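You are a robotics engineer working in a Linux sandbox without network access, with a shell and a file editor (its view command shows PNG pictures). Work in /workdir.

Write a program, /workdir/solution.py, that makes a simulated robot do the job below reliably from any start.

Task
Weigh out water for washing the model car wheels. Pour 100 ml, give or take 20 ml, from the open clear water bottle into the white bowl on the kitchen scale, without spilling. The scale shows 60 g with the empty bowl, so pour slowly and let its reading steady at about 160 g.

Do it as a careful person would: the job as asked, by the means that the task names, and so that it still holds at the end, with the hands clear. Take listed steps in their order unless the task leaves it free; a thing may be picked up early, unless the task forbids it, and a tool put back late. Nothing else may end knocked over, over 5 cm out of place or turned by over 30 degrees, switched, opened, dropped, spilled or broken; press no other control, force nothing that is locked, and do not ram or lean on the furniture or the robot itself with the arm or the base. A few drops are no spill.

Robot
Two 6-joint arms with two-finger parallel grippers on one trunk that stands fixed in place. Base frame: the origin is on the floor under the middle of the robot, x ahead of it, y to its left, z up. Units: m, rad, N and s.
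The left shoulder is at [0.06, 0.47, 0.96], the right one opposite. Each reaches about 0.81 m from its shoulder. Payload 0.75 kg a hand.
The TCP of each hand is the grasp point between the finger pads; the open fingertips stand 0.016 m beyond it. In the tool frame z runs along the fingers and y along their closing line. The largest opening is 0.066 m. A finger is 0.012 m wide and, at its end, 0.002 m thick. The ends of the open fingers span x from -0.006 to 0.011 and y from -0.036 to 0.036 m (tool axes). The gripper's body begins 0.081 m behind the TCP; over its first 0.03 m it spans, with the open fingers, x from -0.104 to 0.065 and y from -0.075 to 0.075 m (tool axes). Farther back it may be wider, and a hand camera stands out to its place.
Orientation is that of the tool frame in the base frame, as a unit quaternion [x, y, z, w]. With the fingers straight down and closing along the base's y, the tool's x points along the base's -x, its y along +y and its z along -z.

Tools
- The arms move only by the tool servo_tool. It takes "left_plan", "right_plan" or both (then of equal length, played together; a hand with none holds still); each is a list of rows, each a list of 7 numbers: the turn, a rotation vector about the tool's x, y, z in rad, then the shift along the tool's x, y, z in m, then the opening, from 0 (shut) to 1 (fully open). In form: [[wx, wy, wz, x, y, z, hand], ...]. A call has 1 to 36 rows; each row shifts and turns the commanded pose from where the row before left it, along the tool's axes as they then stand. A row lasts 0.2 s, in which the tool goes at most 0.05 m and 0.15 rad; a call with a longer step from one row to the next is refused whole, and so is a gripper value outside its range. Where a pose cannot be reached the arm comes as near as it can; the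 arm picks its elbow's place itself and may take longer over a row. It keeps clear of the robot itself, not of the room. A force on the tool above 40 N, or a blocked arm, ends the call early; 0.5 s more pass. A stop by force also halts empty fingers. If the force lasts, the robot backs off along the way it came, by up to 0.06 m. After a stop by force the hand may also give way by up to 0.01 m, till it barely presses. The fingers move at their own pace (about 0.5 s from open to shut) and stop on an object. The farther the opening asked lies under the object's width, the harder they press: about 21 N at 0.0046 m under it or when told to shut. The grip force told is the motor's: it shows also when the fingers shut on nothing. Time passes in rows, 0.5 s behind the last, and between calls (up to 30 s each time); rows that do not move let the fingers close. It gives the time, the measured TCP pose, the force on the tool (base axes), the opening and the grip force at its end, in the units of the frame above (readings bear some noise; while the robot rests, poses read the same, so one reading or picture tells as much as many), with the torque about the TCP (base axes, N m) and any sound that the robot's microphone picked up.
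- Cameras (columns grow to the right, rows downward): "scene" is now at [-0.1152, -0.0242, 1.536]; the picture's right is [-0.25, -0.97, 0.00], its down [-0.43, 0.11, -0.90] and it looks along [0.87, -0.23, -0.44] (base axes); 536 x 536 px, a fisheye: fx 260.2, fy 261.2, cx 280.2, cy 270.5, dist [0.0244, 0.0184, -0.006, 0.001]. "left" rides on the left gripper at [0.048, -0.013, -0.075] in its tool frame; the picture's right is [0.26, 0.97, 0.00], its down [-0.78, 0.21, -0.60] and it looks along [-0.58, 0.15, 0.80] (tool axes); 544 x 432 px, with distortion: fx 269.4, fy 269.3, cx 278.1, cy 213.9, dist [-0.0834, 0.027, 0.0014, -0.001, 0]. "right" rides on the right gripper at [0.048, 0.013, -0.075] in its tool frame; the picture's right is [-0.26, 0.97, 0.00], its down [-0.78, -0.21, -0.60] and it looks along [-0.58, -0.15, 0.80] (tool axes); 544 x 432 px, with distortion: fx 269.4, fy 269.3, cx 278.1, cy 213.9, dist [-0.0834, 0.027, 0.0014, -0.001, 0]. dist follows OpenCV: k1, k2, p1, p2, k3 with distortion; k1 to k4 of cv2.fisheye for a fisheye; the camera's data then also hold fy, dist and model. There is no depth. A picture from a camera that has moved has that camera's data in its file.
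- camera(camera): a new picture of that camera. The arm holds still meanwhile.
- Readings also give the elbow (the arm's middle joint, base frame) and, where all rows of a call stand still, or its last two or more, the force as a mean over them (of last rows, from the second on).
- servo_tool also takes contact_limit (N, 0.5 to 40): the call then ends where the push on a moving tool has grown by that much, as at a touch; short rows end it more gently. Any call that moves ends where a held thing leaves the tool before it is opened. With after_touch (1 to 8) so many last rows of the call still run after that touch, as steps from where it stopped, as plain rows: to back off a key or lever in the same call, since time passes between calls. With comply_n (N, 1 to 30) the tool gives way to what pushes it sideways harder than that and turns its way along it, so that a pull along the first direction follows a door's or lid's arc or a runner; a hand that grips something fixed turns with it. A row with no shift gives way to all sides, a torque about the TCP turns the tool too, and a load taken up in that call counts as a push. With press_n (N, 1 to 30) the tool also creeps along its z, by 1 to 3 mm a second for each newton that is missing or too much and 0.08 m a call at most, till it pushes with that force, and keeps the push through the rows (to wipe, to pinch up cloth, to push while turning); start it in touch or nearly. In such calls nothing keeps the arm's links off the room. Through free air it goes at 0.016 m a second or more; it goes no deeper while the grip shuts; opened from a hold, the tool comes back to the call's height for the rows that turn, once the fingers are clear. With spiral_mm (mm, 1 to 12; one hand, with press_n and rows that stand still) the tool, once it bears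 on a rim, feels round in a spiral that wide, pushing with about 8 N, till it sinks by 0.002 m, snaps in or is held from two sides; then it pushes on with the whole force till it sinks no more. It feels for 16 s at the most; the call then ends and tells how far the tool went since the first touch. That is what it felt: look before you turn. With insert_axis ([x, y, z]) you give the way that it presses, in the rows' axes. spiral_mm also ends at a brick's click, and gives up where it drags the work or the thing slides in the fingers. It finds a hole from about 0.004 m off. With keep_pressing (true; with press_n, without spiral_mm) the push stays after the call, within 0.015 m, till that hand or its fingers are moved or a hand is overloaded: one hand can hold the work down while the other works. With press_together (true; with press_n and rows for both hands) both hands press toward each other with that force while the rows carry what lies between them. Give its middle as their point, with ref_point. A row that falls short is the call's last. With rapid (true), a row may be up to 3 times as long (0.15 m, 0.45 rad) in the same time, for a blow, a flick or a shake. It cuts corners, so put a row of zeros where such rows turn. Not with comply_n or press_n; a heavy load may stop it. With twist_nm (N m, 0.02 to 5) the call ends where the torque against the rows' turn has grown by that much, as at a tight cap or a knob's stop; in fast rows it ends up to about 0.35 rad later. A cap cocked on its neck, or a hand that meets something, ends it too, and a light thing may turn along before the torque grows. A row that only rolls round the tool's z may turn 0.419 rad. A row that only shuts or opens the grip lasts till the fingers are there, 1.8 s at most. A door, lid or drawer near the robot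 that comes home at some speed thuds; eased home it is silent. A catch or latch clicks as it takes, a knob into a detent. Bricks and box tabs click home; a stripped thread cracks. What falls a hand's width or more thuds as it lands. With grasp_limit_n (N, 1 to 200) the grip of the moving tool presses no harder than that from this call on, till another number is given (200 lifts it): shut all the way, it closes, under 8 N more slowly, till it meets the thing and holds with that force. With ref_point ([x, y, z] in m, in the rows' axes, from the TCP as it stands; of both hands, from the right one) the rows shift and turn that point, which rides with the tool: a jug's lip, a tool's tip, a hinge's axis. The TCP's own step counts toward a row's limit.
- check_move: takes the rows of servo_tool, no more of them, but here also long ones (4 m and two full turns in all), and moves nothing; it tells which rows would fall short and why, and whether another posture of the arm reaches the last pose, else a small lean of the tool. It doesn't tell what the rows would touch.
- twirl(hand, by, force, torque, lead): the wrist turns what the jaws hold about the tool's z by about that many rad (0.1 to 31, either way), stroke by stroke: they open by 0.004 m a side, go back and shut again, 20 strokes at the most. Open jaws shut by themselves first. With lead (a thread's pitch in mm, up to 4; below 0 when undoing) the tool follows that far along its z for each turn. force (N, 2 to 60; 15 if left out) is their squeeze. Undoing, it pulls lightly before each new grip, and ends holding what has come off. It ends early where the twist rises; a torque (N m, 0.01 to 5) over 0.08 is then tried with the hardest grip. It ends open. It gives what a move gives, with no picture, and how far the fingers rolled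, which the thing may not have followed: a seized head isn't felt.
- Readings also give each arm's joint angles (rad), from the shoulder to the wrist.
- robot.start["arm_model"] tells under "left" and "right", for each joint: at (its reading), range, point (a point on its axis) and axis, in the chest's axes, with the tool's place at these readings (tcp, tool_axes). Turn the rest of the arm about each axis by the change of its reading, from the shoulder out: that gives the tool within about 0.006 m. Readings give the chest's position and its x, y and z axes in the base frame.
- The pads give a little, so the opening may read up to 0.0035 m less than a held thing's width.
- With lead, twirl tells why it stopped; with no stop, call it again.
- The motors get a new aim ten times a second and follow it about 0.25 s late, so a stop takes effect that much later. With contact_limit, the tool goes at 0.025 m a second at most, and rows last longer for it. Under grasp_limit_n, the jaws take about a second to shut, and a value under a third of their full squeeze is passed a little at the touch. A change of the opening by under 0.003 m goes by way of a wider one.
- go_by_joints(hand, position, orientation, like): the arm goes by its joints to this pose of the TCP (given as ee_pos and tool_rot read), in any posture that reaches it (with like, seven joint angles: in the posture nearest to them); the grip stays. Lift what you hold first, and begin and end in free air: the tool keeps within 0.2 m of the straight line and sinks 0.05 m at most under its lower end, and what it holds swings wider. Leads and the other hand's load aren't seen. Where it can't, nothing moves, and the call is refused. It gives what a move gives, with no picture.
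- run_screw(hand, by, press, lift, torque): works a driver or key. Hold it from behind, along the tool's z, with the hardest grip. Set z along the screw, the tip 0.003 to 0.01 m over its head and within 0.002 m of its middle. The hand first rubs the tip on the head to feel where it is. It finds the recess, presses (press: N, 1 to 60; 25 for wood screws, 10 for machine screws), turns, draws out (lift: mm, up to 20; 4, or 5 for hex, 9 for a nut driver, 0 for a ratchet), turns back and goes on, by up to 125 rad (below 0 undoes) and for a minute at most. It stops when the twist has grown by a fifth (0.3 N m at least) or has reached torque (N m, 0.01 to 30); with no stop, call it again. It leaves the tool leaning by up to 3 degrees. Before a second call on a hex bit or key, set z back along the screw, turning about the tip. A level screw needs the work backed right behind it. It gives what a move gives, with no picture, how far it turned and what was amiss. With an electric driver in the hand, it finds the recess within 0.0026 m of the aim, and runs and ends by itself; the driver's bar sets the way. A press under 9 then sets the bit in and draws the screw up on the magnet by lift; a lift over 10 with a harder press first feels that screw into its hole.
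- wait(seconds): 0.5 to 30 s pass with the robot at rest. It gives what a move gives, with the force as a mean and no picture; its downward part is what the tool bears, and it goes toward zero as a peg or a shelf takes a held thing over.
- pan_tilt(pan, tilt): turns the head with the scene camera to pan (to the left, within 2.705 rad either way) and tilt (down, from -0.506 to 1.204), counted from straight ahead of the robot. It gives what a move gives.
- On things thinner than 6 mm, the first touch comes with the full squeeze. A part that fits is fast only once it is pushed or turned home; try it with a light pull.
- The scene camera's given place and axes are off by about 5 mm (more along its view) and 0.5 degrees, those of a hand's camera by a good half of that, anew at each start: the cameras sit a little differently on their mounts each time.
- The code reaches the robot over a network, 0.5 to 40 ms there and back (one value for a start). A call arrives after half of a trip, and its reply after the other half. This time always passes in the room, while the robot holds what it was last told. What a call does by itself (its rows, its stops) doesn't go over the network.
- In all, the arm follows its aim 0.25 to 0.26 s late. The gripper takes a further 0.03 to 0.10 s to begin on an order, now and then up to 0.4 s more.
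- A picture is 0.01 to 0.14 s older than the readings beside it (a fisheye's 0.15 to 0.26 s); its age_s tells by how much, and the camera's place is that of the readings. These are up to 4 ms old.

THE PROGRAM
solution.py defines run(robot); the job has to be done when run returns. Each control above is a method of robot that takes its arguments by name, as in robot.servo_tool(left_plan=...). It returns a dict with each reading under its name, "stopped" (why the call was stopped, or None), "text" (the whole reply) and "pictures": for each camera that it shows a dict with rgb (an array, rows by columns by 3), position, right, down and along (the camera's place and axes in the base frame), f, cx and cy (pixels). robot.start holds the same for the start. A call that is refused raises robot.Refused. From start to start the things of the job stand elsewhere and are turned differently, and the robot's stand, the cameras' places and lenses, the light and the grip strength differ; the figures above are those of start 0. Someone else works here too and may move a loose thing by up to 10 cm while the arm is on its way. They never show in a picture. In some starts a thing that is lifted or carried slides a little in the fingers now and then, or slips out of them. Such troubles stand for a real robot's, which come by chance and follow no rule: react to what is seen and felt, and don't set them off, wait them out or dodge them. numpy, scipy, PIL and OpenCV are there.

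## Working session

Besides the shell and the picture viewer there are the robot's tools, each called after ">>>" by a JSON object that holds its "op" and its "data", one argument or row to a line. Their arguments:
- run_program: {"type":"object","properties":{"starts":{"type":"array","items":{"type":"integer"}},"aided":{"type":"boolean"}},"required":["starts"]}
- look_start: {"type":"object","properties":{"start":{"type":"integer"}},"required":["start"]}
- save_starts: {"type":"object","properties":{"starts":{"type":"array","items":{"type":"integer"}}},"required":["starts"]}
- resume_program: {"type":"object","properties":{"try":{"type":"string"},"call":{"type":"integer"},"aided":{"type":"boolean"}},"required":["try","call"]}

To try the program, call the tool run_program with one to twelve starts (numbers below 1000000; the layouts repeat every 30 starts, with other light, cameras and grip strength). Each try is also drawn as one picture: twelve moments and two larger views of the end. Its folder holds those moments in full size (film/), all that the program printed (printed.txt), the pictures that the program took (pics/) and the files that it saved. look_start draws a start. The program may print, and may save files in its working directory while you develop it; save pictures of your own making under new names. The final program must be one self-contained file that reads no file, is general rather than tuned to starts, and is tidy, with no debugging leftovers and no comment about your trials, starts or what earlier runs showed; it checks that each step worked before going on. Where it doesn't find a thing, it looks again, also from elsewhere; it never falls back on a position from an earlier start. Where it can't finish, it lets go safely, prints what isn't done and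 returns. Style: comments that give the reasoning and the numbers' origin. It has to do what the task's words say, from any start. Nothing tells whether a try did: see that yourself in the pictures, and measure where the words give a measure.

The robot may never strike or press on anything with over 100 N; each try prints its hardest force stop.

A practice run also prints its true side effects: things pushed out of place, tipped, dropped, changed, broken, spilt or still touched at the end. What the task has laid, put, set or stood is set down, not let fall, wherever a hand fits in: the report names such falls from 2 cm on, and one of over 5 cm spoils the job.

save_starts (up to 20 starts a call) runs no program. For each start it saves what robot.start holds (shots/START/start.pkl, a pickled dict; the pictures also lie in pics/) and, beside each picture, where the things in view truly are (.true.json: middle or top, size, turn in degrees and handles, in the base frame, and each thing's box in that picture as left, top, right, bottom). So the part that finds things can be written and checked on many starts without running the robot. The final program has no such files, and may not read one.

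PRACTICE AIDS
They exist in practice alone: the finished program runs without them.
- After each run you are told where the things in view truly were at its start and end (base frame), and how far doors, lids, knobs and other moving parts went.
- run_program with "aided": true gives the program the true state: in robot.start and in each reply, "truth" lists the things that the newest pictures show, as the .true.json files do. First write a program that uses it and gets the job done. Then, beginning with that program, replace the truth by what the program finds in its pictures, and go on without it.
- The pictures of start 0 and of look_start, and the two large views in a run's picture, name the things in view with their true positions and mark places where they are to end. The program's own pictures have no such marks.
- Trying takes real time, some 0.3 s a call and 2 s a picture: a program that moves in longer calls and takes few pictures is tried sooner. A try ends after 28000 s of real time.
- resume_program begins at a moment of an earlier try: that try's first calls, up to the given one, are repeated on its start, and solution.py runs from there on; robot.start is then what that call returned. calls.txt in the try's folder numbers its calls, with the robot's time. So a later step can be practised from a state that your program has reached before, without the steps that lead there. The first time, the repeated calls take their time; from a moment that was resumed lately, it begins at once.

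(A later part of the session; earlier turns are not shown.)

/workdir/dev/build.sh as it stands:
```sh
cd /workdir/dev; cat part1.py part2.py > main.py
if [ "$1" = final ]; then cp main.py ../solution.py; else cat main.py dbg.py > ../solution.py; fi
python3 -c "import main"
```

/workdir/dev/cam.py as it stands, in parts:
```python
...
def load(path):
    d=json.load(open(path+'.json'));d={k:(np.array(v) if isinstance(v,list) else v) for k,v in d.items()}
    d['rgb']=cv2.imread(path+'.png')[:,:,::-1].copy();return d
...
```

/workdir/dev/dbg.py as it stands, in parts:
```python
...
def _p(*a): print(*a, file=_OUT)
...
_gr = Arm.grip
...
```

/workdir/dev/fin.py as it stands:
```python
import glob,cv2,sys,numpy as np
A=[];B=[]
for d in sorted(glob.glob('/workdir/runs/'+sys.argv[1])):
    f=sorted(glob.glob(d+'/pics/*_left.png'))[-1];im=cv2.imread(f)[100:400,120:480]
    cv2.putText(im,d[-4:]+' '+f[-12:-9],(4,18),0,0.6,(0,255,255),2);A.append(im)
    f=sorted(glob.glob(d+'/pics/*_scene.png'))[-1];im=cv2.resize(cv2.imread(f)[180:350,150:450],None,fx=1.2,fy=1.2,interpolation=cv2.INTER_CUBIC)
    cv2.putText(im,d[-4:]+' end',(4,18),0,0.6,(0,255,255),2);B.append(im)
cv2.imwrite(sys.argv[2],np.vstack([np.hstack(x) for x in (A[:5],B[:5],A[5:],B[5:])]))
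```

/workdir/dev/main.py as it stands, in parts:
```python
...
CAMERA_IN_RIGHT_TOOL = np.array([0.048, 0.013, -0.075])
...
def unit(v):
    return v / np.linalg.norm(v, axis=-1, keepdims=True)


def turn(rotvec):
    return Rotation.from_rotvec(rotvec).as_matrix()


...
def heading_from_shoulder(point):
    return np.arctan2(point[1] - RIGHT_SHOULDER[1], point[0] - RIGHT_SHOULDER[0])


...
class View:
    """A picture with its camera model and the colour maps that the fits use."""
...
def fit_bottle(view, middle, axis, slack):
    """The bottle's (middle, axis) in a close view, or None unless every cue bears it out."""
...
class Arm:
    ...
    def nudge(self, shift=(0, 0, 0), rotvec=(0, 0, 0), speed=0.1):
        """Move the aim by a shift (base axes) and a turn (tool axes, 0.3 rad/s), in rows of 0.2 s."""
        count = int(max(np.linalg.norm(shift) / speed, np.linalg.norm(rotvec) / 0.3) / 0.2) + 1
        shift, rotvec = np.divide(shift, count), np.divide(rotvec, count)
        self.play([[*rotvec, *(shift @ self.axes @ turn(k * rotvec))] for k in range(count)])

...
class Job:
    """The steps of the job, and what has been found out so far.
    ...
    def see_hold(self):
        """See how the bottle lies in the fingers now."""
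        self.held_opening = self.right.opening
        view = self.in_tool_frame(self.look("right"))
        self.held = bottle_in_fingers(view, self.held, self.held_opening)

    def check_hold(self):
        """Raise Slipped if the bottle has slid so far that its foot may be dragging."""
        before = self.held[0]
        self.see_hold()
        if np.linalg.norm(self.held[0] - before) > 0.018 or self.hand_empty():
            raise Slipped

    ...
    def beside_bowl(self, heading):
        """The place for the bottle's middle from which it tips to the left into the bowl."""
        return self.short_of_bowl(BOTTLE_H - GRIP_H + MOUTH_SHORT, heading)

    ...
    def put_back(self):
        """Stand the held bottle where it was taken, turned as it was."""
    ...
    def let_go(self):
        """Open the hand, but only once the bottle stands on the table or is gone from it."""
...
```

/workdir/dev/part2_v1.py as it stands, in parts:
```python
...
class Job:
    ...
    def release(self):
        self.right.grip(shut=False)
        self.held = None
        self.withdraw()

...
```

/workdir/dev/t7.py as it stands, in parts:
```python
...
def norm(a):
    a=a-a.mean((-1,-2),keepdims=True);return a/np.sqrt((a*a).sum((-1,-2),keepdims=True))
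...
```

```bash
cd /workdir/dev; python3 - <<'E'
import pickle
h=pickle.load(open('/workdir/runs/029_start1027/holds.pkl','rb'))[0]
open('tail_1027.py','w').write('''
def _run(robot):
    robot.start = dict(robot.start, pictures=robot.camera(camera="right")["pictures"])
    job = Job(robot); job.camera_places = []
    job.right.shut = True; job.near_bottle = True
    job.error = turn(np.radians([1.0, 2.0, 3.9])); job.offset = np.array([6.1, -25.3, 4.1]) / 1000
    job.bowl = np.array([0.6169, 0.0117, 0.879]); job.heading = job.home_heading = np.radians(28)
    job.home = np.array(%r) + [0, 0, 0.0025]
    job.pour_heading = heading_from_shoulder(job.beside_bowl(job.heading)) - np.radians(12)
    job.held = np.array([-0.001, 0.001, -0.006]), unit(np.array([-1.0, 0, -0.06])); job.held_opening = 0.057
    try:
        job.check_hold(); job.put_back()
    except Slipped:
        print("slipped")
    job.let_go()
    print(_OUT.getvalue())
''' % h['place'].tolist())
E
cat main.py dbg.py tail_1027.py > ../solution.py
```

```text
(no output)
```

>>> {"op": "resume_program", "data": {
  "try": "024_start1027",
  "call": 131,
  "aided": true
}}

```text
start 1027: the program ran to its end; ended at 153 s after 27 calls; force stops 0; side effects: none; picture: runs/032_start1027/film.png
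truly, at the start (base frame, m): water bottle middle [0.663, -0.148, 0.906], turned -177.0 degrees; wash bowl middle [0.619, 0.011, 0.849], turned -135.0 degrees; kitchen scale tare button middle [0.585, -0.101, 0.819], slid to -0.0 (shut 0.0, open 0.002); kitchen scale middle [0.607, -0.001, 0.809], turned -45.0 degrees
truly, at the end (base frame, m): water bottle middle [0.667, -0.149, 0.906], turned -174.0 degrees; wash bowl middle [0.619, 0.011, 0.849], turned -135.0 degrees; kitchen scale tare button middle [0.585, -0.101, 0.819], slid to -0.0 (shut 0.0, open 0.002); kitchen scale middle [0.607, -0.001, 0.809], turned -45.0 degrees; soldering iron cord middle [0.77, -0.246, 0.808]; soldering station heat dial middle [0.826, -0.15, 0.887], turned to 0.0 degrees (shut 0.0, open 270.0); soldering station middle [0.861, -0.157, 0.84], turned -45.0 degrees; soldering station cord middle [0.864, 0.033, 0.827]; soldering station plug middle [0.882, 0.09, 0.94], turned -45.0 degrees
truly, parts that move: kitchen scale tare button slides from 0 (shut) to 2 (open) mm: -0 at the start, -0 to -0 on the way, -0 at the end; soldering station heat dial turns from 0 (shut) to 270 (open) degrees: 0 at the start, 0 to 0 on the way, 0 at the end
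    2 hold  [-1.  1. -6.] -> [  3.    1.7 -11. ] [-0.1 -8.1] open 0.0554 tilt 68.0 true [ 653. -119.  936.]
  8 t=105.0 carry [  3.    1.7 -11. ] [ 0.  -8.2] open 0.0554 mid [ 657.6 -122.6  933.4] true [ 658. -122.  941.] F [-4.8 -3.8 -7.2]
 16 t=125.1 carry [  4.6   1.7 -12.5] [ 0.5 -8.7] open 0.0554 mid [ 662.7 -144.   934.4] true [ 665. -149.  940.] F [ 11.7   6.6 -11.4]
 22 t=138.0 carry [  4.3   1.6 -12.5] [ 0.7 -9.4] open 0.0554 mid [ 662.7 -143.5  900.8] true [ 665. -149.  907.] F [-16.   -8.9   6.4]
RELEASE 23 open 0.0554 true [ 666. -149.  907.] tilt 1 [0.8, 1.014]
 27 t=152.5 let_go [ 667. -149.  906.] -174.0
```

```bash
cd /workdir/dev; cat > tail_deep.py <<'E'

# first grip made too deep or too high on purpose, without the program knowing
_tk = Job.take_bottle; _ONCE = []
def _take(s, bottle):
    ok = _tk(s, bottle)
    if ok and not _ONCE:
        case = int(round(_T['water bottle']['yaw'])) if 'water bottle' in _T else 0
        low, ahead, force_pour = min({113: (0, -15, False), -113: (0, -17, True), 136: (0, -24, False), -53: (56, 0, False)}.items(), key=lambda kv: abs(kv[0] - case))[1]
        _ONCE.append(1); _p('INJECT', low, ahead, force_pour)
        hand = s.right; goal = hand.place - hand.axes @ np.array([low, 0, ahead]) / 1000
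        _gr(hand, False)
        for _ in range(3):
            if np.linalg.norm(goal - hand.place) > 0.002: hand.nudge(goal - hand.place, speed=0.03)
        _gr(hand, True)
        if force_pour:
            s.see_hold(); Job.fit_to_pour = lambda s: True
    return ok
Job.take_bottle = _take
E
cat main.py dbg.py tail_deep.py > ../solution.py
```

```text
(no output)
```

>>> {"op": "run_program", "data": {
  "starts": [1001,1008,1016,1023],
  "aided": true
}}

```text
start 1001: the program ran to its end; ended at 236 s after 235 calls; force stops 1, the hardest at 40 N; side effects: none; picture: runs/033_start1001/film.png
truly, at the start (base frame, m): water bottle middle [0.666, -0.069, 0.906], turned 113.0 degrees; wash bowl middle [0.584, 0.047, 0.849], turned -135.0 degrees; kitchen scale middle [0.571, 0.034, 0.809], turned -45.0 degrees
truly, at the end (base frame, m): water bottle middle [0.665, -0.07, 0.906], turned 111.0 degrees; wash bowl middle [0.584, 0.047, 0.849], turned -135.0 degrees; kitchen scale tare button middle [0.549, -0.066, 0.819], slid to -0.0 (shut 0.0, open 0.002); soldering iron cord middle [0.735, -0.21, 0.808]; kitchen scale middle [0.571, 0.034, 0.809], turned -45.0 degrees; soldering station heat dial middle [0.791, -0.114, 0.887], turned to 0.0 degrees (shut 0.0, open 270.0)
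truly, parts that move: soldering station heat dial turns from 0 (shut) to 270 (open) degrees: 0 at the start, 0 to 0 on the way, 0 at the end; kitchen scale tare button slides from 0 (shut) to 2 (open) mm: -0 at the start, -0 to -0 on the way, -0 at the end
The scale has steadied at 161 g: 101 ml are in the bowl.

start 1008: the program ran to its end; ended at 196 s after 175 calls; force stops 0; side effects: none; picture: runs/033_start1008/film.png
truly, at the start (base frame, m): water bottle middle [0.66, -0.085, 0.906], turned -113.0 degrees; wash bowl middle [0.619, 0.082, 0.849], turned -135.0 degrees; kitchen scale tare button middle [0.585, -0.03, 0.819], slid to -0.0 (shut 0.0, open 0.002); kitchen scale middle [0.607, 0.069, 0.809], turned -45.0 degrees
truly, at the end (base frame, m): water bottle middle [0.663, -0.085, 0.906], turned -114.0 degrees; wash bowl middle [0.619, 0.082, 0.849], turned -135.0 degrees; kitchen scale tare button middle [0.585, -0.03, 0.819], slid to -0.0 (shut 0.0, open 0.002); kitchen scale middle [0.607, 0.069, 0.809], turned -45.0 degrees
truly, parts that move: kitchen scale tare button slides from 0 (shut) to 2 (open) mm: -0 at the start, -0 to -0 on the way, -0 at the end; soldering station heat dial turns from 0 (shut) to 270 (open) degrees: 0 at the start, 0 to 0 on the way, 0 at the end
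The scale has steadied at 156 g: 96 ml are in the bowl.

start 1016: the program ran to its end; ended at 192 s after 204 calls; force stops 0; side effects: none; picture: runs/033_start1016/film.png
truly, at the start (base frame, m): water bottle middle [0.643, -0.091, 0.906], turned 136.0 degrees; wash bowl middle [0.619, 0.082, 0.849], turned -135.0 degrees; kitchen scale tare button middle [0.585, -0.03, 0.819], slid to -0.0 (shut 0.0, open 0.002); kitchen scale middle [0.607, 0.069, 0.809], turned -45.0 degrees
truly, at the end (base frame, m): water bottle middle [0.641, -0.091, 0.906], turned 139.0 degrees; wash bowl middle [0.619, 0.082, 0.849], turned -135.0 degrees; kitchen scale tare button middle [0.585, -0.03, 0.819], slid to -0.0 (shut 0.0, open 0.002); kitchen scale middle [0.607, 0.069, 0.809], turned -45.0 degrees
truly, parts that move: kitchen scale tare button slides from 0 (shut) to 2 (open) mm: -0 at the start, -0 to -0 on the way, -0 at the end; soldering station heat dial turns from 0 (shut) to 270 (open) degrees: 0 at the start, 0 to 0 on the way, 0 at the end
The scale has steadied at 154 g: 94 ml are in the bowl.

start 1023: the program ran to its end; ended at 193 s after 206 calls; force stops 0; side effects: none; picture: runs/033_start1023/film.png
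truly, at the start (base frame, m): water bottle middle [0.664, -0.17, 0.906], turned -53.0 degrees; wash bowl middle [0.619, 0.011, 0.849], turned -135.0 degrees; kitchen scale middle [0.607, -0.001, 0.809], turned -45.0 degrees
truly, at the end (base frame, m): water bottle middle [0.666, -0.171, 0.906], turned -51.0 degrees; wash bowl middle [0.619, 0.011, 0.849], turned -135.0 degrees; kitchen scale tare button middle [0.585, -0.101, 0.819], slid to -0.0 (shut 0.0, open 0.002); kitchen scale middle [0.607, -0.001, 0.809], turned -45.0 degrees; soldering station heat dial middle [0.826, -0.15, 0.887], turned to 0.0 degrees (shut 0.0, open 270.0)
truly, parts that move: soldering station heat dial turns from 0 (shut) to 270 (open) degrees: 0 at the start, 0 to 0 on the way, 0 at the end; kitchen scale tare button slides from 0 (shut) to 2 (open) mm: -0 at the start, -0 to -0 on the way, -0 at the end
The scale has steadied at 157 g: 97 ml are in the bowl.
```

```bash
cd /workdir/dev; sh build.sh final; md5sum ../solution.py; cd ..; for d in runs/033_*; do echo "== $d"; cat $d/printed.txt; grep 'INJECT\|RELEASE\| hold \|Slipped\|STOPPED\|SOUND\|MOVED\|Trouble\|carry\|let_go' $d/debug.txt | cut -c1-170; done
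```

```text
750e4704d741d45543180e2263602535  ../solution.py
== runs/033_start1001
The scale has steadied at 161 g: 101 ml are in the bowl.
INJECT 0 -15 False
    42 hold  [-1.1 -0.7  0.5] -> [ -2.   -0.7 -14.7] [ 0.2 -0.5] open 0.0542 tilt 0.0 true [667. -69. 907.]
 46 t= 55.1 carry [ -1.9  -0.7 -14.7] [ 0.2 -0.5] open 0.0542 mid [698.7 -66.1 934.7] true [681. -61. 941.] F [-3.8 -3.3 -5.7]
STOPPED 47 servo_tool stopped in row 2 (right hand): the force on the tool passed its limit at 40 N (the readings are from after the stop); the commanded pose is now the 
 52 t= 68.0 carry [ -1.9  -0.7 -14.8] [ 0.2 -0.5] open 0.0542 mid [652.2 -74.6 935.7] true [634. -70. 941.] F [ 18.1  14.  -12.9]
 58 t= 80.6 carry [ -1.9  -0.7 -14.7] [ 0.2 -0.5] open 0.0542 mid [685.8 -73.6 936.3] true [668. -69. 943.] F [-18.8 -11.    1.9]
 62 t= 87.8 carry [ -2.   -0.8 -14.7] [ 0.2 -0.5] open 0.0542 mid [686.3 -75.4 900.4] true [668. -71. 907.] F [-15.5 -10.7   5.9]
RELEASE 63 open 0.0542 true [668. -71. 907.] tilt 1 [0.8, 1.014]
 67 t=101.8 let_go [668. -69. 906.] 114.0
111 t=149.2 carry [ 0.8 -0.7  0.7] [ 0.1 -1.9] open 0.0586 mid [684.6 -73.9 932.2] true [667. -70. 939.] F [ 17.1  11.2 -12.2]
115 t=152.6 carry [ 0.8 -0.6  0.6] [ 0.1 -1.8] open 0.0586 mid [653.3 -73.7 937.1] true [636. -70. 942.] F [ 17.7  13.1 -12.1]
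123 t=162.6 carry [ 0.8 -0.6  0.6] [ 0.1 -2. ] open 0.0587 mid [658.6 -74.2 938.5] true [639. -66. 941.] F [-10.   -8.1   1.7]
220 t=214.4 carry [ 1.  -0.6 -0.2] [ 0.  -2.3] open 0.0584 mid [684.3 -72.2 937.3] true [667. -67. 944.] F [-8.5 -5.4  3. ]
224 t=218.0 carry [ 1.1 -0.6 -0.2] [ 0.  -2.3] open 0.0584 mid [684.2 -74.6 900.2] true [667. -70. 907.] F [-15.4 -11.9   5.8]
RELEASE 225 open 0.0584 true [667. -70. 907.] tilt 1 [0.8, 1.014]
229 t=227.7 let_go [665. -70. 906.] 111.0
== runs/033_start1008
The scale has steadied at 156 g: 96 ml are in the bowl.
INJECT 0 -17 True
    31 hold  [-0.4  0.2  0.6] -> [ -1.3   0.1 -16.4] [-0.5  0.1] open 0.0555 tilt 0.0 true [661. -85. 906.]
 49 t= 60.0 carry [ -1.3   0.1 -16.4] [-0.4 -1.1] open 0.0553 mid [654.  -74.2 932.4] true [660. -85. 939.] F [ 14.7  10.3 -13.7]
 55 t= 72.9 carry [ -1.2   0.1 -16.5] [-0.4 -1.1] open 0.0553 mid [666.9 -29.7 935.1] true [674. -41. 942.] F [-22.7 -17.    4.3]
152 t=147.3 carry [ -1.2   0.1 -16.5] [-0.4 -1.2] open 0.0551 mid [665.8 -28.8 932.4] true [673. -41. 939.] F [ 17.9  13.6 -11.6]
158 t=159.4 carry [ -1.3   0.1 -16.5] [-0.3 -1.2] open 0.0551 mid [655.  -74.3 936.2] true [661. -85. 942.] F [ 23.   15.1 -11.7]
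164 t=172.4 carry [ -1.3   0.1 -16.5] [-0.3 -1.2] open 0.0551 mid [656.2 -75.1 900.5] true [662. -85. 907.] F [-11.2  -5.8   6.4]
RELEASE 165 open 0.0551 true [663. -85. 907.] tilt 0 [0.8, 1.013]
169 t=188.0 let_go [663. -85. 906.] -114.0
== runs/033_start1016
The scale has steadied at 154 g: 94 ml are in the bowl.
INJECT 0 -24 False
    39 hold  [-2.2 -0.1  1.4] -> [ -1.1  -0.5 -22.2] [ 0.4 -0. ] open 0.0533 tilt 0.0 true [645. -89. 907.]
 39 t= 44.4 carry Slipped()
RELEASE 40 open 0.0533 true [645. -89. 907.] tilt 1 [0.8, 1.014]
 44 t= 58.5 let_go [643. -90. 906.] 136.0
 88 t=104.5 carry [-1.2  0.1  0.7] [ 0.9 -1.6] open 0.0583 mid [624.7 -79.8 933.2] true [642. -89. 940.] F [  7.8   4.9 -13.4]
 94 t=110.5 carry [-1.2  0.   0.7] [ 0.9 -1.6] open 0.0583 mid [654.8 -38.  934.7] true [671. -44. 940.] F [-18.3 -15.4   2.4]
    179 hold  [-1.1  0.2  0.7] -> [ 4.  -0.1  0.2] [ 0.3 -2.6] open 0.0584 tilt 0.0 true [671. -41. 931.]
185 t=167.5 carry [ 3.9 -0.1  0.2] [ 0.3 -2.6] open 0.0584 mid [655.1 -34.9 936. ] true [671. -41. 942.] F [ 19.1  15.4 -10.3]
191 t=173.1 carry [ 7.7 -0.1  0.1] [ 0.3 -3.1] open 0.0584 mid [626.3 -79.9 935.9] true [643. -89. 943.] F [17.7 12.4 -9.8]
195 t=177.2 carry [ 7.7 -0.1  0.1] [ 0.3 -3.1] open 0.0584 mid [624.4 -81.9 899.6] true [642. -91. 907.] F [-14.   -9.    4.9]
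RELEASE 196 open 0.0584 true [642. -91. 907.] tilt 1 [0.8, 1.014]
200 t=186.7 let_go [641. -91. 906.] 139.0
== runs/033_start1023
The scale has steadied at 157 g: 97 ml are in the bowl.
INJECT 56 0 False
    42 hold  [-2.8  0.3  0.7] -> [52.1 -1.1  6.7] [ 1.3 -3.4] open 0.0521 tilt -0.0 true [ 663. -169.  909.]
 42 t= 48.9 carry Slipped()
RELEASE 43 open 0.0521 true [ 663. -169.  909.] tilt 1 [0.802, 1.016]
 47 t= 63.2 let_go [ 665. -169.  906.] -52.0
 87 t=106.1 carry [-2.4  0.2  0.7] [ 0.7 -1. ] open 0.0589 mid [ 656.3 -158.8  933.4] true [ 665. -165.  940.] F [ 18.1   9.2 -13.2]
 93 t=111.6 carry [-2.3  0.2  0.7] [ 0.6 -1. ] open 0.0589 mid [ 654.8 -114.   935.3] true [ 663. -120.  942.] F [-15.1 -11.1   3.2]
192 t=172.0 carry [-2.4  0.2  0.7] [ 0.7 -1. ] open 0.0585 mid [ 655.  -164.4  934.7] true [ 664. -171.  941.] F [ 17.3   9.1 -11.1]
196 t=176.2 carry [-2.4  0.2  0.7] [ 0.6 -1. ] open 0.0585 mid [ 657.3 -164.8  900.4] true [ 666. -171.  907.] F [-12.1  -7.8   7.1]
RELEASE 197 open 0.0585 true [ 666. -171.  907.] tilt 0 [0.8, 1.013]
201 t=186.1 let_go [ 666. -171.  906.] -51.0
```

```bash
cd /workdir/dev; python3 - <<'E'
import pickle,numpy as np,glob,cv2
np.set_printoptions(precision=0,suppress=True,linewidth=220)
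L=pickle.load(open('/workdir/runs/033_start1001/log2.pkl','rb'))
for i in range(40,53):
    tag,kw,q=L[i]
    T={t['name']:t for t in q.get('truth',[])}
    if tag=='servo_tool' and 'right_plan' in kw:
        P=np.array(kw['right_plan'])
        print(i,'move',P[:,3:6].sum(0)*1000,'turn',np.degrees(P[:,:3].sum(0)),len(P),'pos',np.array(q['right_ee_pos'])*1000,'F',q['right_contact_force'],'T',q['right_wrist_torque'],'q',q['right_joint angles'],q.get('stopped'))
    elif tag=='camera' and 'water bottle' in T: print(i,'      true',np.array(T['water bottle']['centre'])*1000,T['water bottle'].get('tilt'),[(n,T[n]['centre']) for n in T if n in('wash bowl','soldering station','kitchen scale')])
print(sorted(glob.glob('/workdir/runs/033_start1001/film/*')))
# highest resting force reading in all logged runs, against the arm's reach
R=[]
for f in glob.glob('/workdir/runs/0[23]*/log2.pkl')+glob.glob('/workdir/runs/01[89]*/log2.pkl'):
    for tag,kw,q in pickle.load(open(f,'rb')):
        if tag=='servo_tool' and 'right_plan' in kw:
            p=np.array(q['right_ee_pos']);R.append((np.linalg.norm(p-[0.06,-0.47,0.96]),np.linalg.norm(q['right_contact_force']),bool(q.get('stopped'))))
R=np.array(R);print(len(R))
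for a in np.arange(0.5,0.8,0.02):
    m=(R[:,0]>=a)&(R[:,0]<a+0.02)
    if m.any(): print('%.2f'%a,m.sum(),'max F %.0f'%R[m,1].max(),'stops',int(R[m,2].sum()))
E
cd /workdir/runs/033_start1001; ls pics | grep right.png | sed -n '12,24p' | tr '\n' ' '
```

```text
40       true [667. -69. 906.] 0 [('wash bowl', [0.584, 0.047, 0.849]), ('soldering station', [0.826, -0.121, 0.84]), ('kitchen scale', [0.571, 0.034, 0.809])]
41 move [-18.  -1.   0.] turn [-0.  0. -0.] 2 pos [671. -52. 899.] F [17.7, 13.8, -8.6] T [0.3, -0.5, -0.05] q [0.606, 1.03, 0.0, 1.112, 0.033, -0.559, -0.091] None
42       true [667. -69. 907.] 1 [('wash bowl', [0.584, 0.047, 0.849]), ('soldering station', [0.826, -0.121, 0.84]), ('kitchen scale', [0.571, 0.034, 0.809])]
43 move [-35.  -3.  15.] turn [ 0. -1. -0.] 4 pos [680. -45. 917.] F [-4.9, -4.2, -8.5] T [0.17, -0.32, 0.05] q [0.604, 1.025, 0.0, 1.035, 0.035, -0.454, -0.093] None
44       true [677. -62. 925.] 2 [('wash bowl', [0.584, 0.047, 0.849]), ('soldering station', [0.826, -0.121, 0.84]), ('kitchen scale', [0.571, 0.034, 0.809])]
45 move [-17.  -2.   3.] turn [ 0. -2. -0.] 2 pos [684. -44. 934.] F [-3.8, -3.3, -5.7] T [-0.23, 0.26, 0.05] q [0.604, 1.023, 0.0, 1.007, 0.049, -0.466, -0.106] None
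46       true [681. -61. 941.] 0 [('wash bowl', [0.584, 0.047, 0.849]), ('soldering station', [0.826, -0.121, 0.84]), ('kitchen scale', [0.571, 0.034, 0.809])]
47 move [ -0.   5. -14.] turn [3. 0. 0.] 2 pos [671. -49. 908.] F [-10.4, -6.5, 0.2] T [0.26, -0.29, -0.05] q [0.625, 1.012, 0.0, 1.103, 0.159, -0.527, -0.201] stopped in row 2 (right hand): the force on the tool passed its limit at 40 N (the readings are from after the stop); the commanded pose is now the measured one
48       true [667. -65. 916.] 2 [('wash bowl', [0.584, 0.047, 0.849]), ('soldering station', [0.826, -0.121, 0.84]), ('kitchen scale', [0.571, 0.034, 0.809])]
49 move [-26.   5. -15.] turn [ 3. -2.  0.] 3 pos [656. -52. 907.] F [20.6, 14.0, -13.5] T [-0.15, 0.23, 0.13] q [0.656, 0.972, 0.0, 1.19, 0.302, -0.585, -0.312] None
50       true [652. -68. 914.] 2 [('wash bowl', [0.584, 0.047, 0.849]), ('kitchen scale', [0.571, 0.034, 0.809]), ('soldering station', [0.826, -0.121, 0.84])]
51 move [-28.   4. -15.] turn [ 3. -2.  0.] 4 pos [639. -54. 935.] F [18.1, 14.0, -12.9] T [-0.14, 0.26, 0.19] q [0.689, 0.892, 0.0, 1.286, 0.398, -0.663, -0.374] None
52       true [634. -70. 941.] 1 [('wash bowl', [0.584, 0.047, 0.849]), ('kitchen scale', [0.571, 0.034, 0.809]), ('soldering station', [0.826, -0.121, 0.84])]
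['/workdir/runs/033_start1001/film/00_0s.png', '/workdir/runs/033_start1001/film/01_16s.png', '/workdir/runs/033_start1001/film/02_31s.png', '/workdir/runs/033_start1001/film/03_43s.png', '/workdir/runs/033_start1001/film/04_68s.png', '/workdir/runs/033_start1001/film/05_91s.png', '/workdir/runs/033_start1001/film/06_116s.png', '/workdir/runs/033_start1001/film/07_136s.png', '/workdir/runs/033_start1001/film/08_153s.png', '/workdir/runs/033_start1001/film/09_179s.png', '/workdir/runs/033_start1001/film/10_211s.png', '/workdir/runs/033_start1001/film/11_236s.png']
1868
0.50 17 max F 15 stops 0
0.52 27 max F 16 stops 0
0.54 23 max F 17 stops 0
0.56 50 max F 20 stops 0
0.58 49 max F 20 stops 0
0.60 58 max F 21 stops 0
0.62 126 max F 21 stops 0
0.64 290 max F 25 stops 0
0.66 315 max F 25 stops 0
0.68 381 max F 27 stops 0
0.70 181 max F 28 stops 0
0.72 110 max F 30 stops 0
0.74 58 max F 32 stops 1
0.76 47 max F 32 stops 0
050_right.png 052_right.png 055_right.png 057_right.png 060_right.png 062_right.png 065_right.png 067_right.png 070_right.png 072_right.png 073_right.png 088_right.png 091_right.png 
```

```bash
cd /workdir/dev; sh build.sh final; md5sum ../solution.py; diff final_073808.py ../solution.py; grep -n -i "debug\|pickle\|open(\|truth" ../solution.py; python3 -m pyflakes ../solution.py 2>/dev/null
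```

```text
750e4704d741d45543180e2263602535  ../solution.py
26c26,30
< HELD_OPENING = 0.056  # the body reads 0.059 in the pads; less is shoulder or air
---
> BODY_OPENING = 0.059  # as the 0.064 wide body reads in the pads, which give a little
> HELD_OPENING = BODY_OPENING - 0.003  # less is shoulder, air, or a hold behind the pads
> # Measured by gripping at different places: the shoulder starts so far over the grip, and the
> # opening narrows by 1 mm for so many mm up the shoulder, or so many mm deeper in the fingers.
> SHOULDER_RISE, UP_PER_NARROWING, DEEP_PER_NARROWING = 0.042, 1.45, 4.4
302,303c306,307
< def fit_bottle(view, middle, axis, slack):
<     """The bottle's (middle, axis) in a close view, within `slack` of a guess, or None."""
---
> def match_bottle(view, middle, axis, slack, doubt=lambda middles: 0):
>     """The (middle, axis) within `slack` of a guess that suits a close view best, and its score."""
310c314
<         return lambda x: bottle_cues(view, x[:, :3], axes(x), reach).sum(1)
---
>         return lambda x: bottle_cues(view, x[:, :3], axes(x), reach).sum(1) - doubt(x[:, :3])
325,327c329,336
<     x = climb(score(1.5), ranked(fits)[0][0], 0.15 * spread, 10)[0][None]
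<     middle, axis = x[0, :3], axes(x)[0]
<     cues = bottle_cues(view, x[:, :3], axes(x), 1.5)[0]
---
>     x, quality = climb(score(1.5), ranked(fits)[0][0], 0.15 * spread, 10)
>     return (x[:3], axes(x[None])[0]), quality
> 
> 
> def fit_bottle(view, middle, axis, slack):
>     """The bottle's (middle, axis) in a close view, or None unless every cue bears it out."""
>     middle, axis = match_bottle(view, middle, axis, slack)[0]
>     cues = bottle_cues(view, middle[None], axis[None], 1.5)[0]
546a556,581
> def bottle_in_fingers(view, before, opening):
>     """The held bottle's (middle, axis) in a tool-frame view, given how it lay before.
> 
>     Fingers that have closed in mean one of two things: the pads have ridden up the
>     shoulder, or the body lies deeper between them. The bottle's height differs by
>     0.05 between the two, so the picture has to tell which it is.
>     """
>     middle, axis = before
>     narrowed = BODY_OPENING - opening
>     on_shoulder = -min(SHOULDER_RISE + UP_PER_NARROWING * narrowed, RING_H - GRIP_H) * axis
>     if narrowed > 0.009:  # too narrow for the body, which would by then have met the camera
>         return on_shoulder, axis
>     if opening > HELD_OPENING:
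>         return (fit_bottle(view, middle, axis, 0.015) or fit_bottle(view, middle, axis, 0.045)
>                 or fit_bottle(view, on_shoulder, axis, 0.015) or before)
> 
>     # The one hold hides the label and the other the ring, so no match can show every cue.
>     # But a true one explains the opening to 2 mm, which false ones do not.
>     def doubt(middles):
>         up, deep = np.maximum(middles[:, 0] - SHOULDER_RISE, 0), np.maximum(-middles[:, 2], 0)
>         return ((up / UP_PER_NARROWING + deep / DEEP_PER_NARROWING - narrowed) / 0.003) ** 2
> 
>     deeper = [[middle[0] + slide, 0, -DEEP_PER_NARROWING * narrowed] for slide in (0, 0.012, 0.024)]
>     return ranked([match_bottle(view, guess, axis, 0.015, doubt) for guess in (on_shoulder, *deeper)])[0][0]
> 
> 
743,748d777
<         if self.held_opening < HELD_OPENING:
<             # The label is out of view, but the opening tells how far up the shoulder the
<             # pads are: it starts 0.043 above them and narrows by 1 mm in every 1.9.
<             slide = min(0.043 + 1.9 * (0.0595 - self.held_opening), RING_H - GRIP_H)
<             self.held = -slide * self.held[1], self.held[1]
<             return
750,751c779
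<         seen = fit_bottle(view, *self.held, 0.015) or fit_bottle(view, *self.held, 0.045)
<         self.held = seen or self.held
---
>         self.held = bottle_in_fingers(view, self.held, self.held_opening)
753,755c781,785
<     def check_hold(self, look=True):
<         """Raise Slipped if the pads have left the bottle's body, or its foot may be dragging."""
<         if self.right.opening < self.held_opening - 0.003:
---
>     def check_hold(self):
>         """Raise Slipped if the bottle has slid so far that its foot may be dragging."""
>         before = self.held[0]
>         self.see_hold()
>         if np.linalg.norm(self.held[0] - before) > 0.018 or self.hand_empty():
757,761c787,789
<         if look:
<             before = self.held[0]
<             self.see_hold()
<             if np.linalg.norm(self.held[0] - before) > 0.018:
<                 raise Slipped
---
> 
>     def hand_empty(self):
>         return self.right.opening < 2 * MOUTH_R - 0.004
935c963,964
<             self.check_hold(look=False)
---
>             if self.right.opening < self.held_opening - 0.003:  # the bottle has slid
>                 break
981c1010
<             if self.right.opening < 2 * MOUTH_R - 0.004:
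---
>             if self.hand_empty():
```

>>> {"op": "run_program", "data": {
  "starts": [1030,1031,1032,1033,1034,1035,1036,1037,1038,1039]
}}

```text
start 1030: the program ran to its end; ended at 196 s after 217 calls; force stops 0; side effects: none; picture: runs/034_start1030/film.png
truly, at the start (base frame, m): water bottle middle [0.617, -0.192, 0.906], turned -45.0 degrees; wash bowl middle [0.549, 0.011, 0.849], turned -135.0 degrees; kitchen scale middle [0.536, -0.001, 0.809], turned -45.0 degrees
truly, at the end (base frame, m): water bottle middle [0.616, -0.194, 0.906], turned -48.0 degrees; wash bowl middle [0.549, 0.011, 0.849], turned -135.0 degrees; kitchen scale tare button middle [0.514, -0.101, 0.819], slid to -0.0 (shut 0.0, open 0.002); soldering iron cord middle [0.699, -0.246, 0.808]; kitchen scale middle [0.536, -0.001, 0.809], turned -45.0 degrees; soldering station middle [0.791, -0.157, 0.84], turned -45.0 degrees
truly, parts that move: soldering station heat dial turns from 0 (shut) to 270 (open) degrees: 0 at the start, 0 to 0 on the way, 0 at the end; top sideboard drawer slides from 0 (shut) to 308 (open) mm: 0 at the start, 0 to 0 on the way, 0 at the end; kitchen scale tare button slides from 0 (shut) to 2 (open) mm: -0 at the start, -0 to -0 on the way, -0 at the end
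The scale has steadied at 154 g: 94 ml are in the bowl.

start 1031: the program ran to its end; ended at 135 s after 166 calls; force stops 0; side effects: none; picture: runs/034_start1031/film.png
truly, at the start (base frame, m): water bottle middle [0.666, -0.069, 0.906], turned 113.0 degrees; wash bowl middle [0.584, 0.047, 0.849], turned -135.0 degrees; kitchen scale tare button middle [0.549, -0.066, 0.819], slid to -0.0 (shut 0.0, open 0.002); kitchen scale middle [0.571, 0.034, 0.809], turned -45.0 degrees
truly, at the end (base frame, m): water bottle middle [0.667, -0.071, 0.906], turned 113.0 degrees; wash bowl middle [0.584, 0.047, 0.849], turned -135.0 degrees; kitchen scale tare button middle [0.549, -0.066, 0.819], slid to -0.0 (shut 0.0, open 0.002); soldering iron cord middle [0.735, -0.21, 0.808]; kitchen scale middle [0.571, 0.034, 0.809], turned -45.0 degrees
truly, parts that move: kitchen scale tare button slides from 0 (shut) to 2 (open) mm: -0 at the start, -0 to -0 on the way, -0 at the end; soldering station heat dial turns from 0 (shut) to 270 (open) degrees: 0 at the start, 0 to 0 on the way, 0 at the end
The scale has steadied at 155 g: 95 ml are in the bowl.

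start 1032: the program ran to its end; ended at 134 s after 163 calls; force stops 0; side effects: none; picture: runs/034_start1032/film.png
truly, at the start (base frame, m): water bottle middle [0.614, -0.13, 0.906], turned 118.0 degrees; wash bowl middle [0.549, 0.011, 0.849], turned -135.0 degrees; kitchen scale middle [0.536, -0.001, 0.809], turned -45.0 degrees; soldering iron cord middle [0.699, -0.246, 0.808]
truly, at the end (base frame, m): water bottle middle [0.616, -0.13, 0.906], turned 123.0 degrees; wash bowl middle [0.549, 0.011, 0.849], turned -135.0 degrees; kitchen scale tare button middle [0.514, -0.101, 0.819], slid to -0.0 (shut 0.0, open 0.002); soldering iron cord middle [0.699, -0.246, 0.808]; kitchen scale middle [0.536, -0.001, 0.809], turned -45.0 degrees; soldering station middle [0.791, -0.157, 0.84], turned -45.0 degrees
truly, parts that move: soldering station heat dial turns from 0 (shut) to 270 (open) degrees: 0 at the start, 0 to 0 on the way, 0 at the end; kitchen scale tare button slides from 0 (shut) to 2 (open) mm: -0 at the start, -0 to -0 on the way, -0 at the end
The scale has steadied at 155 g: 95 ml are in the bowl.

start 1033: the program ran to its end; ended at 142 s after 173 calls; force stops 0; side effects: none; picture: runs/034_start1033/film.png
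truly, at the start (base frame, m): water bottle middle [0.593, -0.146, 0.906], turned -125.0 degrees; wash bowl middle [0.584, 0.047, 0.849], turned -135.0 degrees; kitchen scale middle [0.571, 0.034, 0.809], turned -45.0 degrees; kitchen scale tare button middle [0.549, -0.066, 0.819], slid to -0.0 (shut 0.0, open 0.002)
truly, at the end (base frame, m): water bottle middle [0.593, -0.148, 0.906], turned -133.0 degrees; wash bowl middle [0.584, 0.047, 0.849], turned -135.0 degrees; kitchen scale tare button middle [0.549, -0.066, 0.819], slid to -0.0 (shut 0.0, open 0.002); kitchen scale middle [0.571, 0.034, 0.809], turned -45.0 degrees
truly, parts that move: kitchen scale tare button slides from 0 (shut) to 2 (open) mm: -0 at the start, -0 to -0 on the way, -0 at the end; soldering station heat dial turns from 0 (shut) to 270 (open) degrees: 0 at the start, 0 to 0 on the way, 0 at the end
The scale has steadied at 156 g: 96 ml are in the bowl.

start 1034: the program ran to its end; ended at 134 s after 171 calls; force stops 0; side effects: none; picture: runs/034_start1034/film.png
truly, at the start (base frame, m): water bottle middle [0.602, -0.119, 0.906], turned -45.0 degrees; wash bowl middle [0.549, 0.011, 0.849], turned -135.0 degrees; kitchen scale tare button middle [0.514, -0.101, 0.819], slid to -0.0 (shut 0.0, open 0.002); kitchen scale middle [0.536, -0.001, 0.809], turned -45.0 degrees
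truly, at the end (base frame, m): water bottle middle [0.602, -0.119, 0.906], turned -45.0 degrees; wash bowl middle [0.549, 0.011, 0.849], turned -135.0 degrees; kitchen scale tare button middle [0.514, -0.101, 0.819], slid to -0.0 (shut 0.0, open 0.002); soldering iron cord middle [0.699, -0.246, 0.808]; soldering station heat dial middle [0.755, -0.15, 0.887], turned to 0.0 degrees (shut 0.0, open 270.0); kitchen scale middle [0.536, -0.001, 0.809], turned -45.0 degrees; lid middle [0.813, -0.389, 0.806], turned -135.0 degrees; soldering station middle [0.791, -0.157, 0.84], turned -45.0 degrees
truly, parts that move: kitchen scale tare button slides from 0 (shut) to 2 (open) mm: -0 at the start, -0 to -0 on the way, -0 at the end; soldering station heat dial turns from 0 (shut) to 270 (open) degrees: 0 at the start, 0 to 0 on the way, 0 at the end
The scale has steadied at 161 g: 101 ml are in the bowl.

start 1035: the program ran to its end; ended at 150 s after 183 calls; force stops 0; side effects: none; picture: runs/034_start1035/film.png
truly, at the start (base frame, m): water bottle middle [0.612, -0.166, 0.906], turned 55.0 degrees; wash bowl middle [0.584, 0.047, 0.849], turned -135.0 degrees; kitchen scale middle [0.571, 0.034, 0.809], turned -45.0 degrees
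truly, at the end (base frame, m): water bottle middle [0.612, -0.167, 0.906], turned 54.0 degrees; wash bowl middle [0.584, 0.047, 0.849], turned -135.0 degrees; kitchen scale tare button middle [0.549, -0.066, 0.819], slid to -0.0 (shut 0.0, open 0.002); kitchen scale middle [0.571, 0.034, 0.809], turned -45.0 degrees
truly, parts that move: soldering station heat dial turns from 0 (shut) to 270 (open) degrees: 0 at the start, 0 to 0 on the way, 0 at the end; kitchen scale tare button slides from 0 (shut) to 2 (open) mm: -0 at the start, -0 to -0 on the way, -0 at the end
The scale has steadied at 160 g: 100 ml are in the bowl.

start 1036: the program ran to its end; ended at 127 s after 154 calls; force stops 0; side effects: none; picture: runs/034_start1036/film.png
truly, at the start (base frame, m): water bottle middle [0.602, -0.144, 0.906], turned -81.0 degrees; wash bowl middle [0.584, 0.047, 0.849], turned -135.0 degrees; kitchen scale middle [0.571, 0.034, 0.809], turned -45.0 degrees
truly, at the end (base frame, m): water bottle middle [0.603, -0.145, 0.906], turned -84.0 degrees; wash bowl middle [0.584, 0.047, 0.849], turned -135.0 degrees; kitchen scale tare button middle [0.549, -0.066, 0.819], slid to -0.0 (shut 0.0, open 0.002); kitchen scale middle [0.571, 0.034, 0.809], turned -45.0 degrees; soldering station heat dial middle [0.791, -0.115, 0.887], turned to 0.0 degrees (shut 0.0, open 270.0)
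truly, parts that move: kitchen scale tare button slides from 0 (shut) to 2 (open) mm: -0 at the start, -0 to -0 on the way, -0 at the end; soldering station heat dial turns from 0 (shut) to 270 (open) degrees: 0 at the start, 0 to 0 on the way, 0 at the end
The scale has steadied at 156 g: 96 ml are in the bowl.

start 1037: the program ran to its end; ended at 127 s after 150 calls; force stops 0; side effects: none; picture: runs/034_start1037/film.png
truly, at the start (base frame, m): water bottle middle [0.633, -0.115, 0.906], turned -43.0 degrees; wash bowl middle [0.584, 0.047, 0.849], turned -135.0 degrees; kitchen scale tare button middle [0.549, -0.066, 0.819], slid to -0.0 (shut 0.0, open 0.002); kitchen scale middle [0.571, 0.034, 0.809], turned -45.0 degrees
truly, at the end (base frame, m): water bottle middle [0.633, -0.115, 0.906], turned -43.0 degrees; wash bowl middle [0.584, 0.047, 0.849], turned -135.0 degrees; kitchen scale tare button middle [0.549, -0.066, 0.819], slid to -0.0 (shut 0.0, open 0.002); kitchen scale middle [0.571, 0.034, 0.809], turned -45.0 degrees; soldering station heat dial middle [0.791, -0.115, 0.887], turned to 0.0 degrees (shut 0.0, open 270.0)
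truly, parts that move: kitchen scale tare button slides from 0 (shut) to 2 (open) mm: -0 at the start, -0 to -0 on the way, -0 at the end; soldering station heat dial turns from 0 (shut) to 270 (open) degrees: 0 at the start, 0 to 0 on the way, 0 at the end
The scale has steadied at 156 g: 96 ml are in the bowl.

start 1038: the program ran to its end; ended at 137 s after 169 calls; force stops 0; side effects: none; picture: runs/034_start1038/film.png
truly, at the start (base frame, m): water bottle middle [0.66, -0.085, 0.906], turned -113.0 degrees; wash bowl middle [0.619, 0.082, 0.849], turned -135.0 degrees; kitchen scale tare button middle [0.585, -0.03, 0.819], slid to -0.0 (shut 0.0, open 0.002); kitchen scale middle [0.607, 0.069, 0.809], turned -45.0 degrees
truly, at the end (base frame, m): water bottle middle [0.661, -0.085, 0.906], turned -114.0 degrees; wash bowl middle [0.619, 0.082, 0.849], turned -135.0 degrees; kitchen scale tare button middle [0.585, -0.03, 0.819], slid to -0.0 (shut 0.0, open 0.002); kitchen scale middle [0.607, 0.069, 0.809], turned -45.0 degrees; soldering iron cord middle [0.77, -0.175, 0.808]
truly, parts that move: kitchen scale tare button slides from 0 (shut) to 2 (open) mm: -0 at the start, -0 to -0 on the way, -0 at the end; soldering station heat dial turns from 0 (shut) to 270 (open) degrees: 0 at the start, 0 to 0 on the way, 0 at the end
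The scale has steadied at 160 g: 100 ml are in the bowl.

start 1039: the program ran to its end; ended at 312 s after 319 calls; force stops 0; side effects: none; picture: runs/034_start1039/film.png
truly, at the start (base frame, m): water bottle middle [0.605, -0.134, 0.906], turned 65.0 degrees; wash bowl middle [0.584, 0.047, 0.849], turned -135.0 degrees; kitchen scale tare button middle [0.549, -0.066, 0.819], slid to -0.0 (shut 0.0, open 0.002); kitchen scale middle [0.571, 0.034, 0.809], turned -45.0 degrees
truly, at the end (base frame, m): water bottle middle [0.603, -0.131, 0.906], turned 56.0 degrees; wash bowl middle [0.584, 0.047, 0.849], turned -135.0 degrees; kitchen scale tare button middle [0.549, -0.066, 0.819], slid to -0.0 (shut 0.0, open 0.002); soldering iron cord middle [0.735, -0.21, 0.808]; kitchen scale middle [0.571, 0.034, 0.809], turned -45.0 degrees; soldering station heat dial middle [0.791, -0.115, 0.887], turned to 0.0 degrees (shut 0.0, open 270.0)
truly, parts that move: kitchen scale tare button slides from 0 (shut) to 2 (open) mm: -0 at the start, -0 to -0 on the way, -0 at the end; soldering station heat dial turns from 0 (shut) to 270 (open) degrees: 0 at the start, 0 to 0 on the way, 0 at the end
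The scale has steadied at 157 g: 97 ml are in the bowl.
```

```bash
cd /workdir/dev; cat > audit.py <<'E'
import sys,glob,json,cv2,numpy as np
from multiprocessing import Pool
from main import *
cam=np.array([[-0.26,0.97,0.0],[-0.78,-0.21,-0.60],[-0.58,-0.15,0.80]]).T
def one(d):
    C=[l.split()[3] for l in open(d+'/calls.txt')]
    P=[f for f in sorted(glob.glob(d+'/pics/*.png')) if not f.split('/')[-1].startswith('000')]
    idx=[i for i,c in enumerate(C) if c=='camera'];assert len(idx)==len(P),(d,len(idx),len(P))
    j0=json.load(open(d+'/pics/000_right.json'));j=dict(j0);S=[];held=False;before=None;out=[]
    for n,(i,f) in enumerate(zip(idx,P)):
        if not f.endswith('right.png'): continue
        try: j.update(json.load(open(f[:-3]+'json')))
        except Exception: pass
        j.setdefault('f',j.get('fx'));v=View(dict(j,rgb=np.ascontiguousarray(cv2.imread(f)[...,::-1])))
        eye,axes=v.eye.copy(),v.axes.copy();v.axes=Rotation.from_matrix(cam).as_matrix();v.eye=CAMERA_IN_RIGHT_TOOL
        after=0
        while i+1+after<len(C) and C[i+1+after]=='servo_tool': after+=1
        # the picture after a grip is followed by the overview and then the left camera
        nxt=[p.split('_')[-1] for p in P[n+1:n+3]]
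        if not held and (nxt!=['scene.png','left.png']): continue
        o=fit_bottle(v,np.zeros(3),np.array([-1.,0,0]),0.015) or fit_bottle(v,np.zeros(3),np.array([-1.,0,0]),0.045)
        if o is None: out.append('UNSEEN@%d'%(i+1));continue
        z=(eye+axes@v.axes.T@(o[0]-v.eye))[2]*1000;m=o[0]*1000
        if not held: held=True;z0=z;m0=m;top=0;slide=0
        top=max(top,z-z0);slide=max(slide,np.hypot(*(m-m0)[[0,2]]))
        if after>=4:
            out.append('[release@%d height %+.0f top %.0f slid %.0f (down %.0f, out %.0f)]'%(i+1,z-z0,top,slide,(m-m0)[0],(m-m0)[2]));held=False
    return d[-4:]+' '+' '.join(out)+(' STILL HELD?' if held else '')
with Pool(2) as p:
    for l in p.imap(one,sorted(sum([glob.glob('/workdir/runs/'+a) for a in sys.argv[1:]],[]))): print(l,flush=True)
E
OMP_NUM_THREADS=1 timeout 560 python3 audit.py '034_*' '024_start1027' '031_start1011'; python3 fin.py '034_*' /workdir/pics/final_e.png
```

```text
1027 UNSEEN@151 UNSEEN@154 [release@194 height -0 top 54 slid 60 (down 3, out -2)]
1011 [release@46 height +1 top 1 slid 20 (down 20, out 2)] [release@98 height +1 top 1 slid 22 (down 21, out 2)] [release@142 height +1 top 2 slid 21 (down 20, out -1)] [release@188 height +1 top 1 slid 23 (down 23, out -0)] [release@363 height +0 top 56 slid 12 (down 8, out -10)]
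1030 [release@45 height +2 top 2 slid 23 (down 23, out 1)] [release@209 height -0 top 50 slid 5 (down 5, out -0)]
1031 [release@157 height -0 top 55 slid 1 (down 0, out -0)]
1032 [release@155 height -0 top 45 slid 7 (down 2, out -7)]
1033 [release@165 height -0 top 54 slid 14 (down 13, out -4)]
1034 [release@163 height +0 top 52 slid 0 (down 0, out -0)]
1035 [release@175 height -0 top 52 slid 0 (down -0, out -0)]
1036 [release@146 height -1 top 48 slid 1 (down 0, out -0)]
1037 [release@142 height +0 top 50 slid 0 (down -0, out -0)]
1038 [release@159 height -0 top 65 slid 1 (down 0, out -0)]
1039 [release@42 height +1 top 1 slid 27 (down 27, out 2)] [release@93 height +0 top 1 slid 27 (down 27, out 2)] UNSEEN@147 UNSEEN@149 UNSEEN@150 UNSEEN@163 UNSEEN@166 [release@311 height +0 top 54 slid 59 (down 2, out -6)]
```

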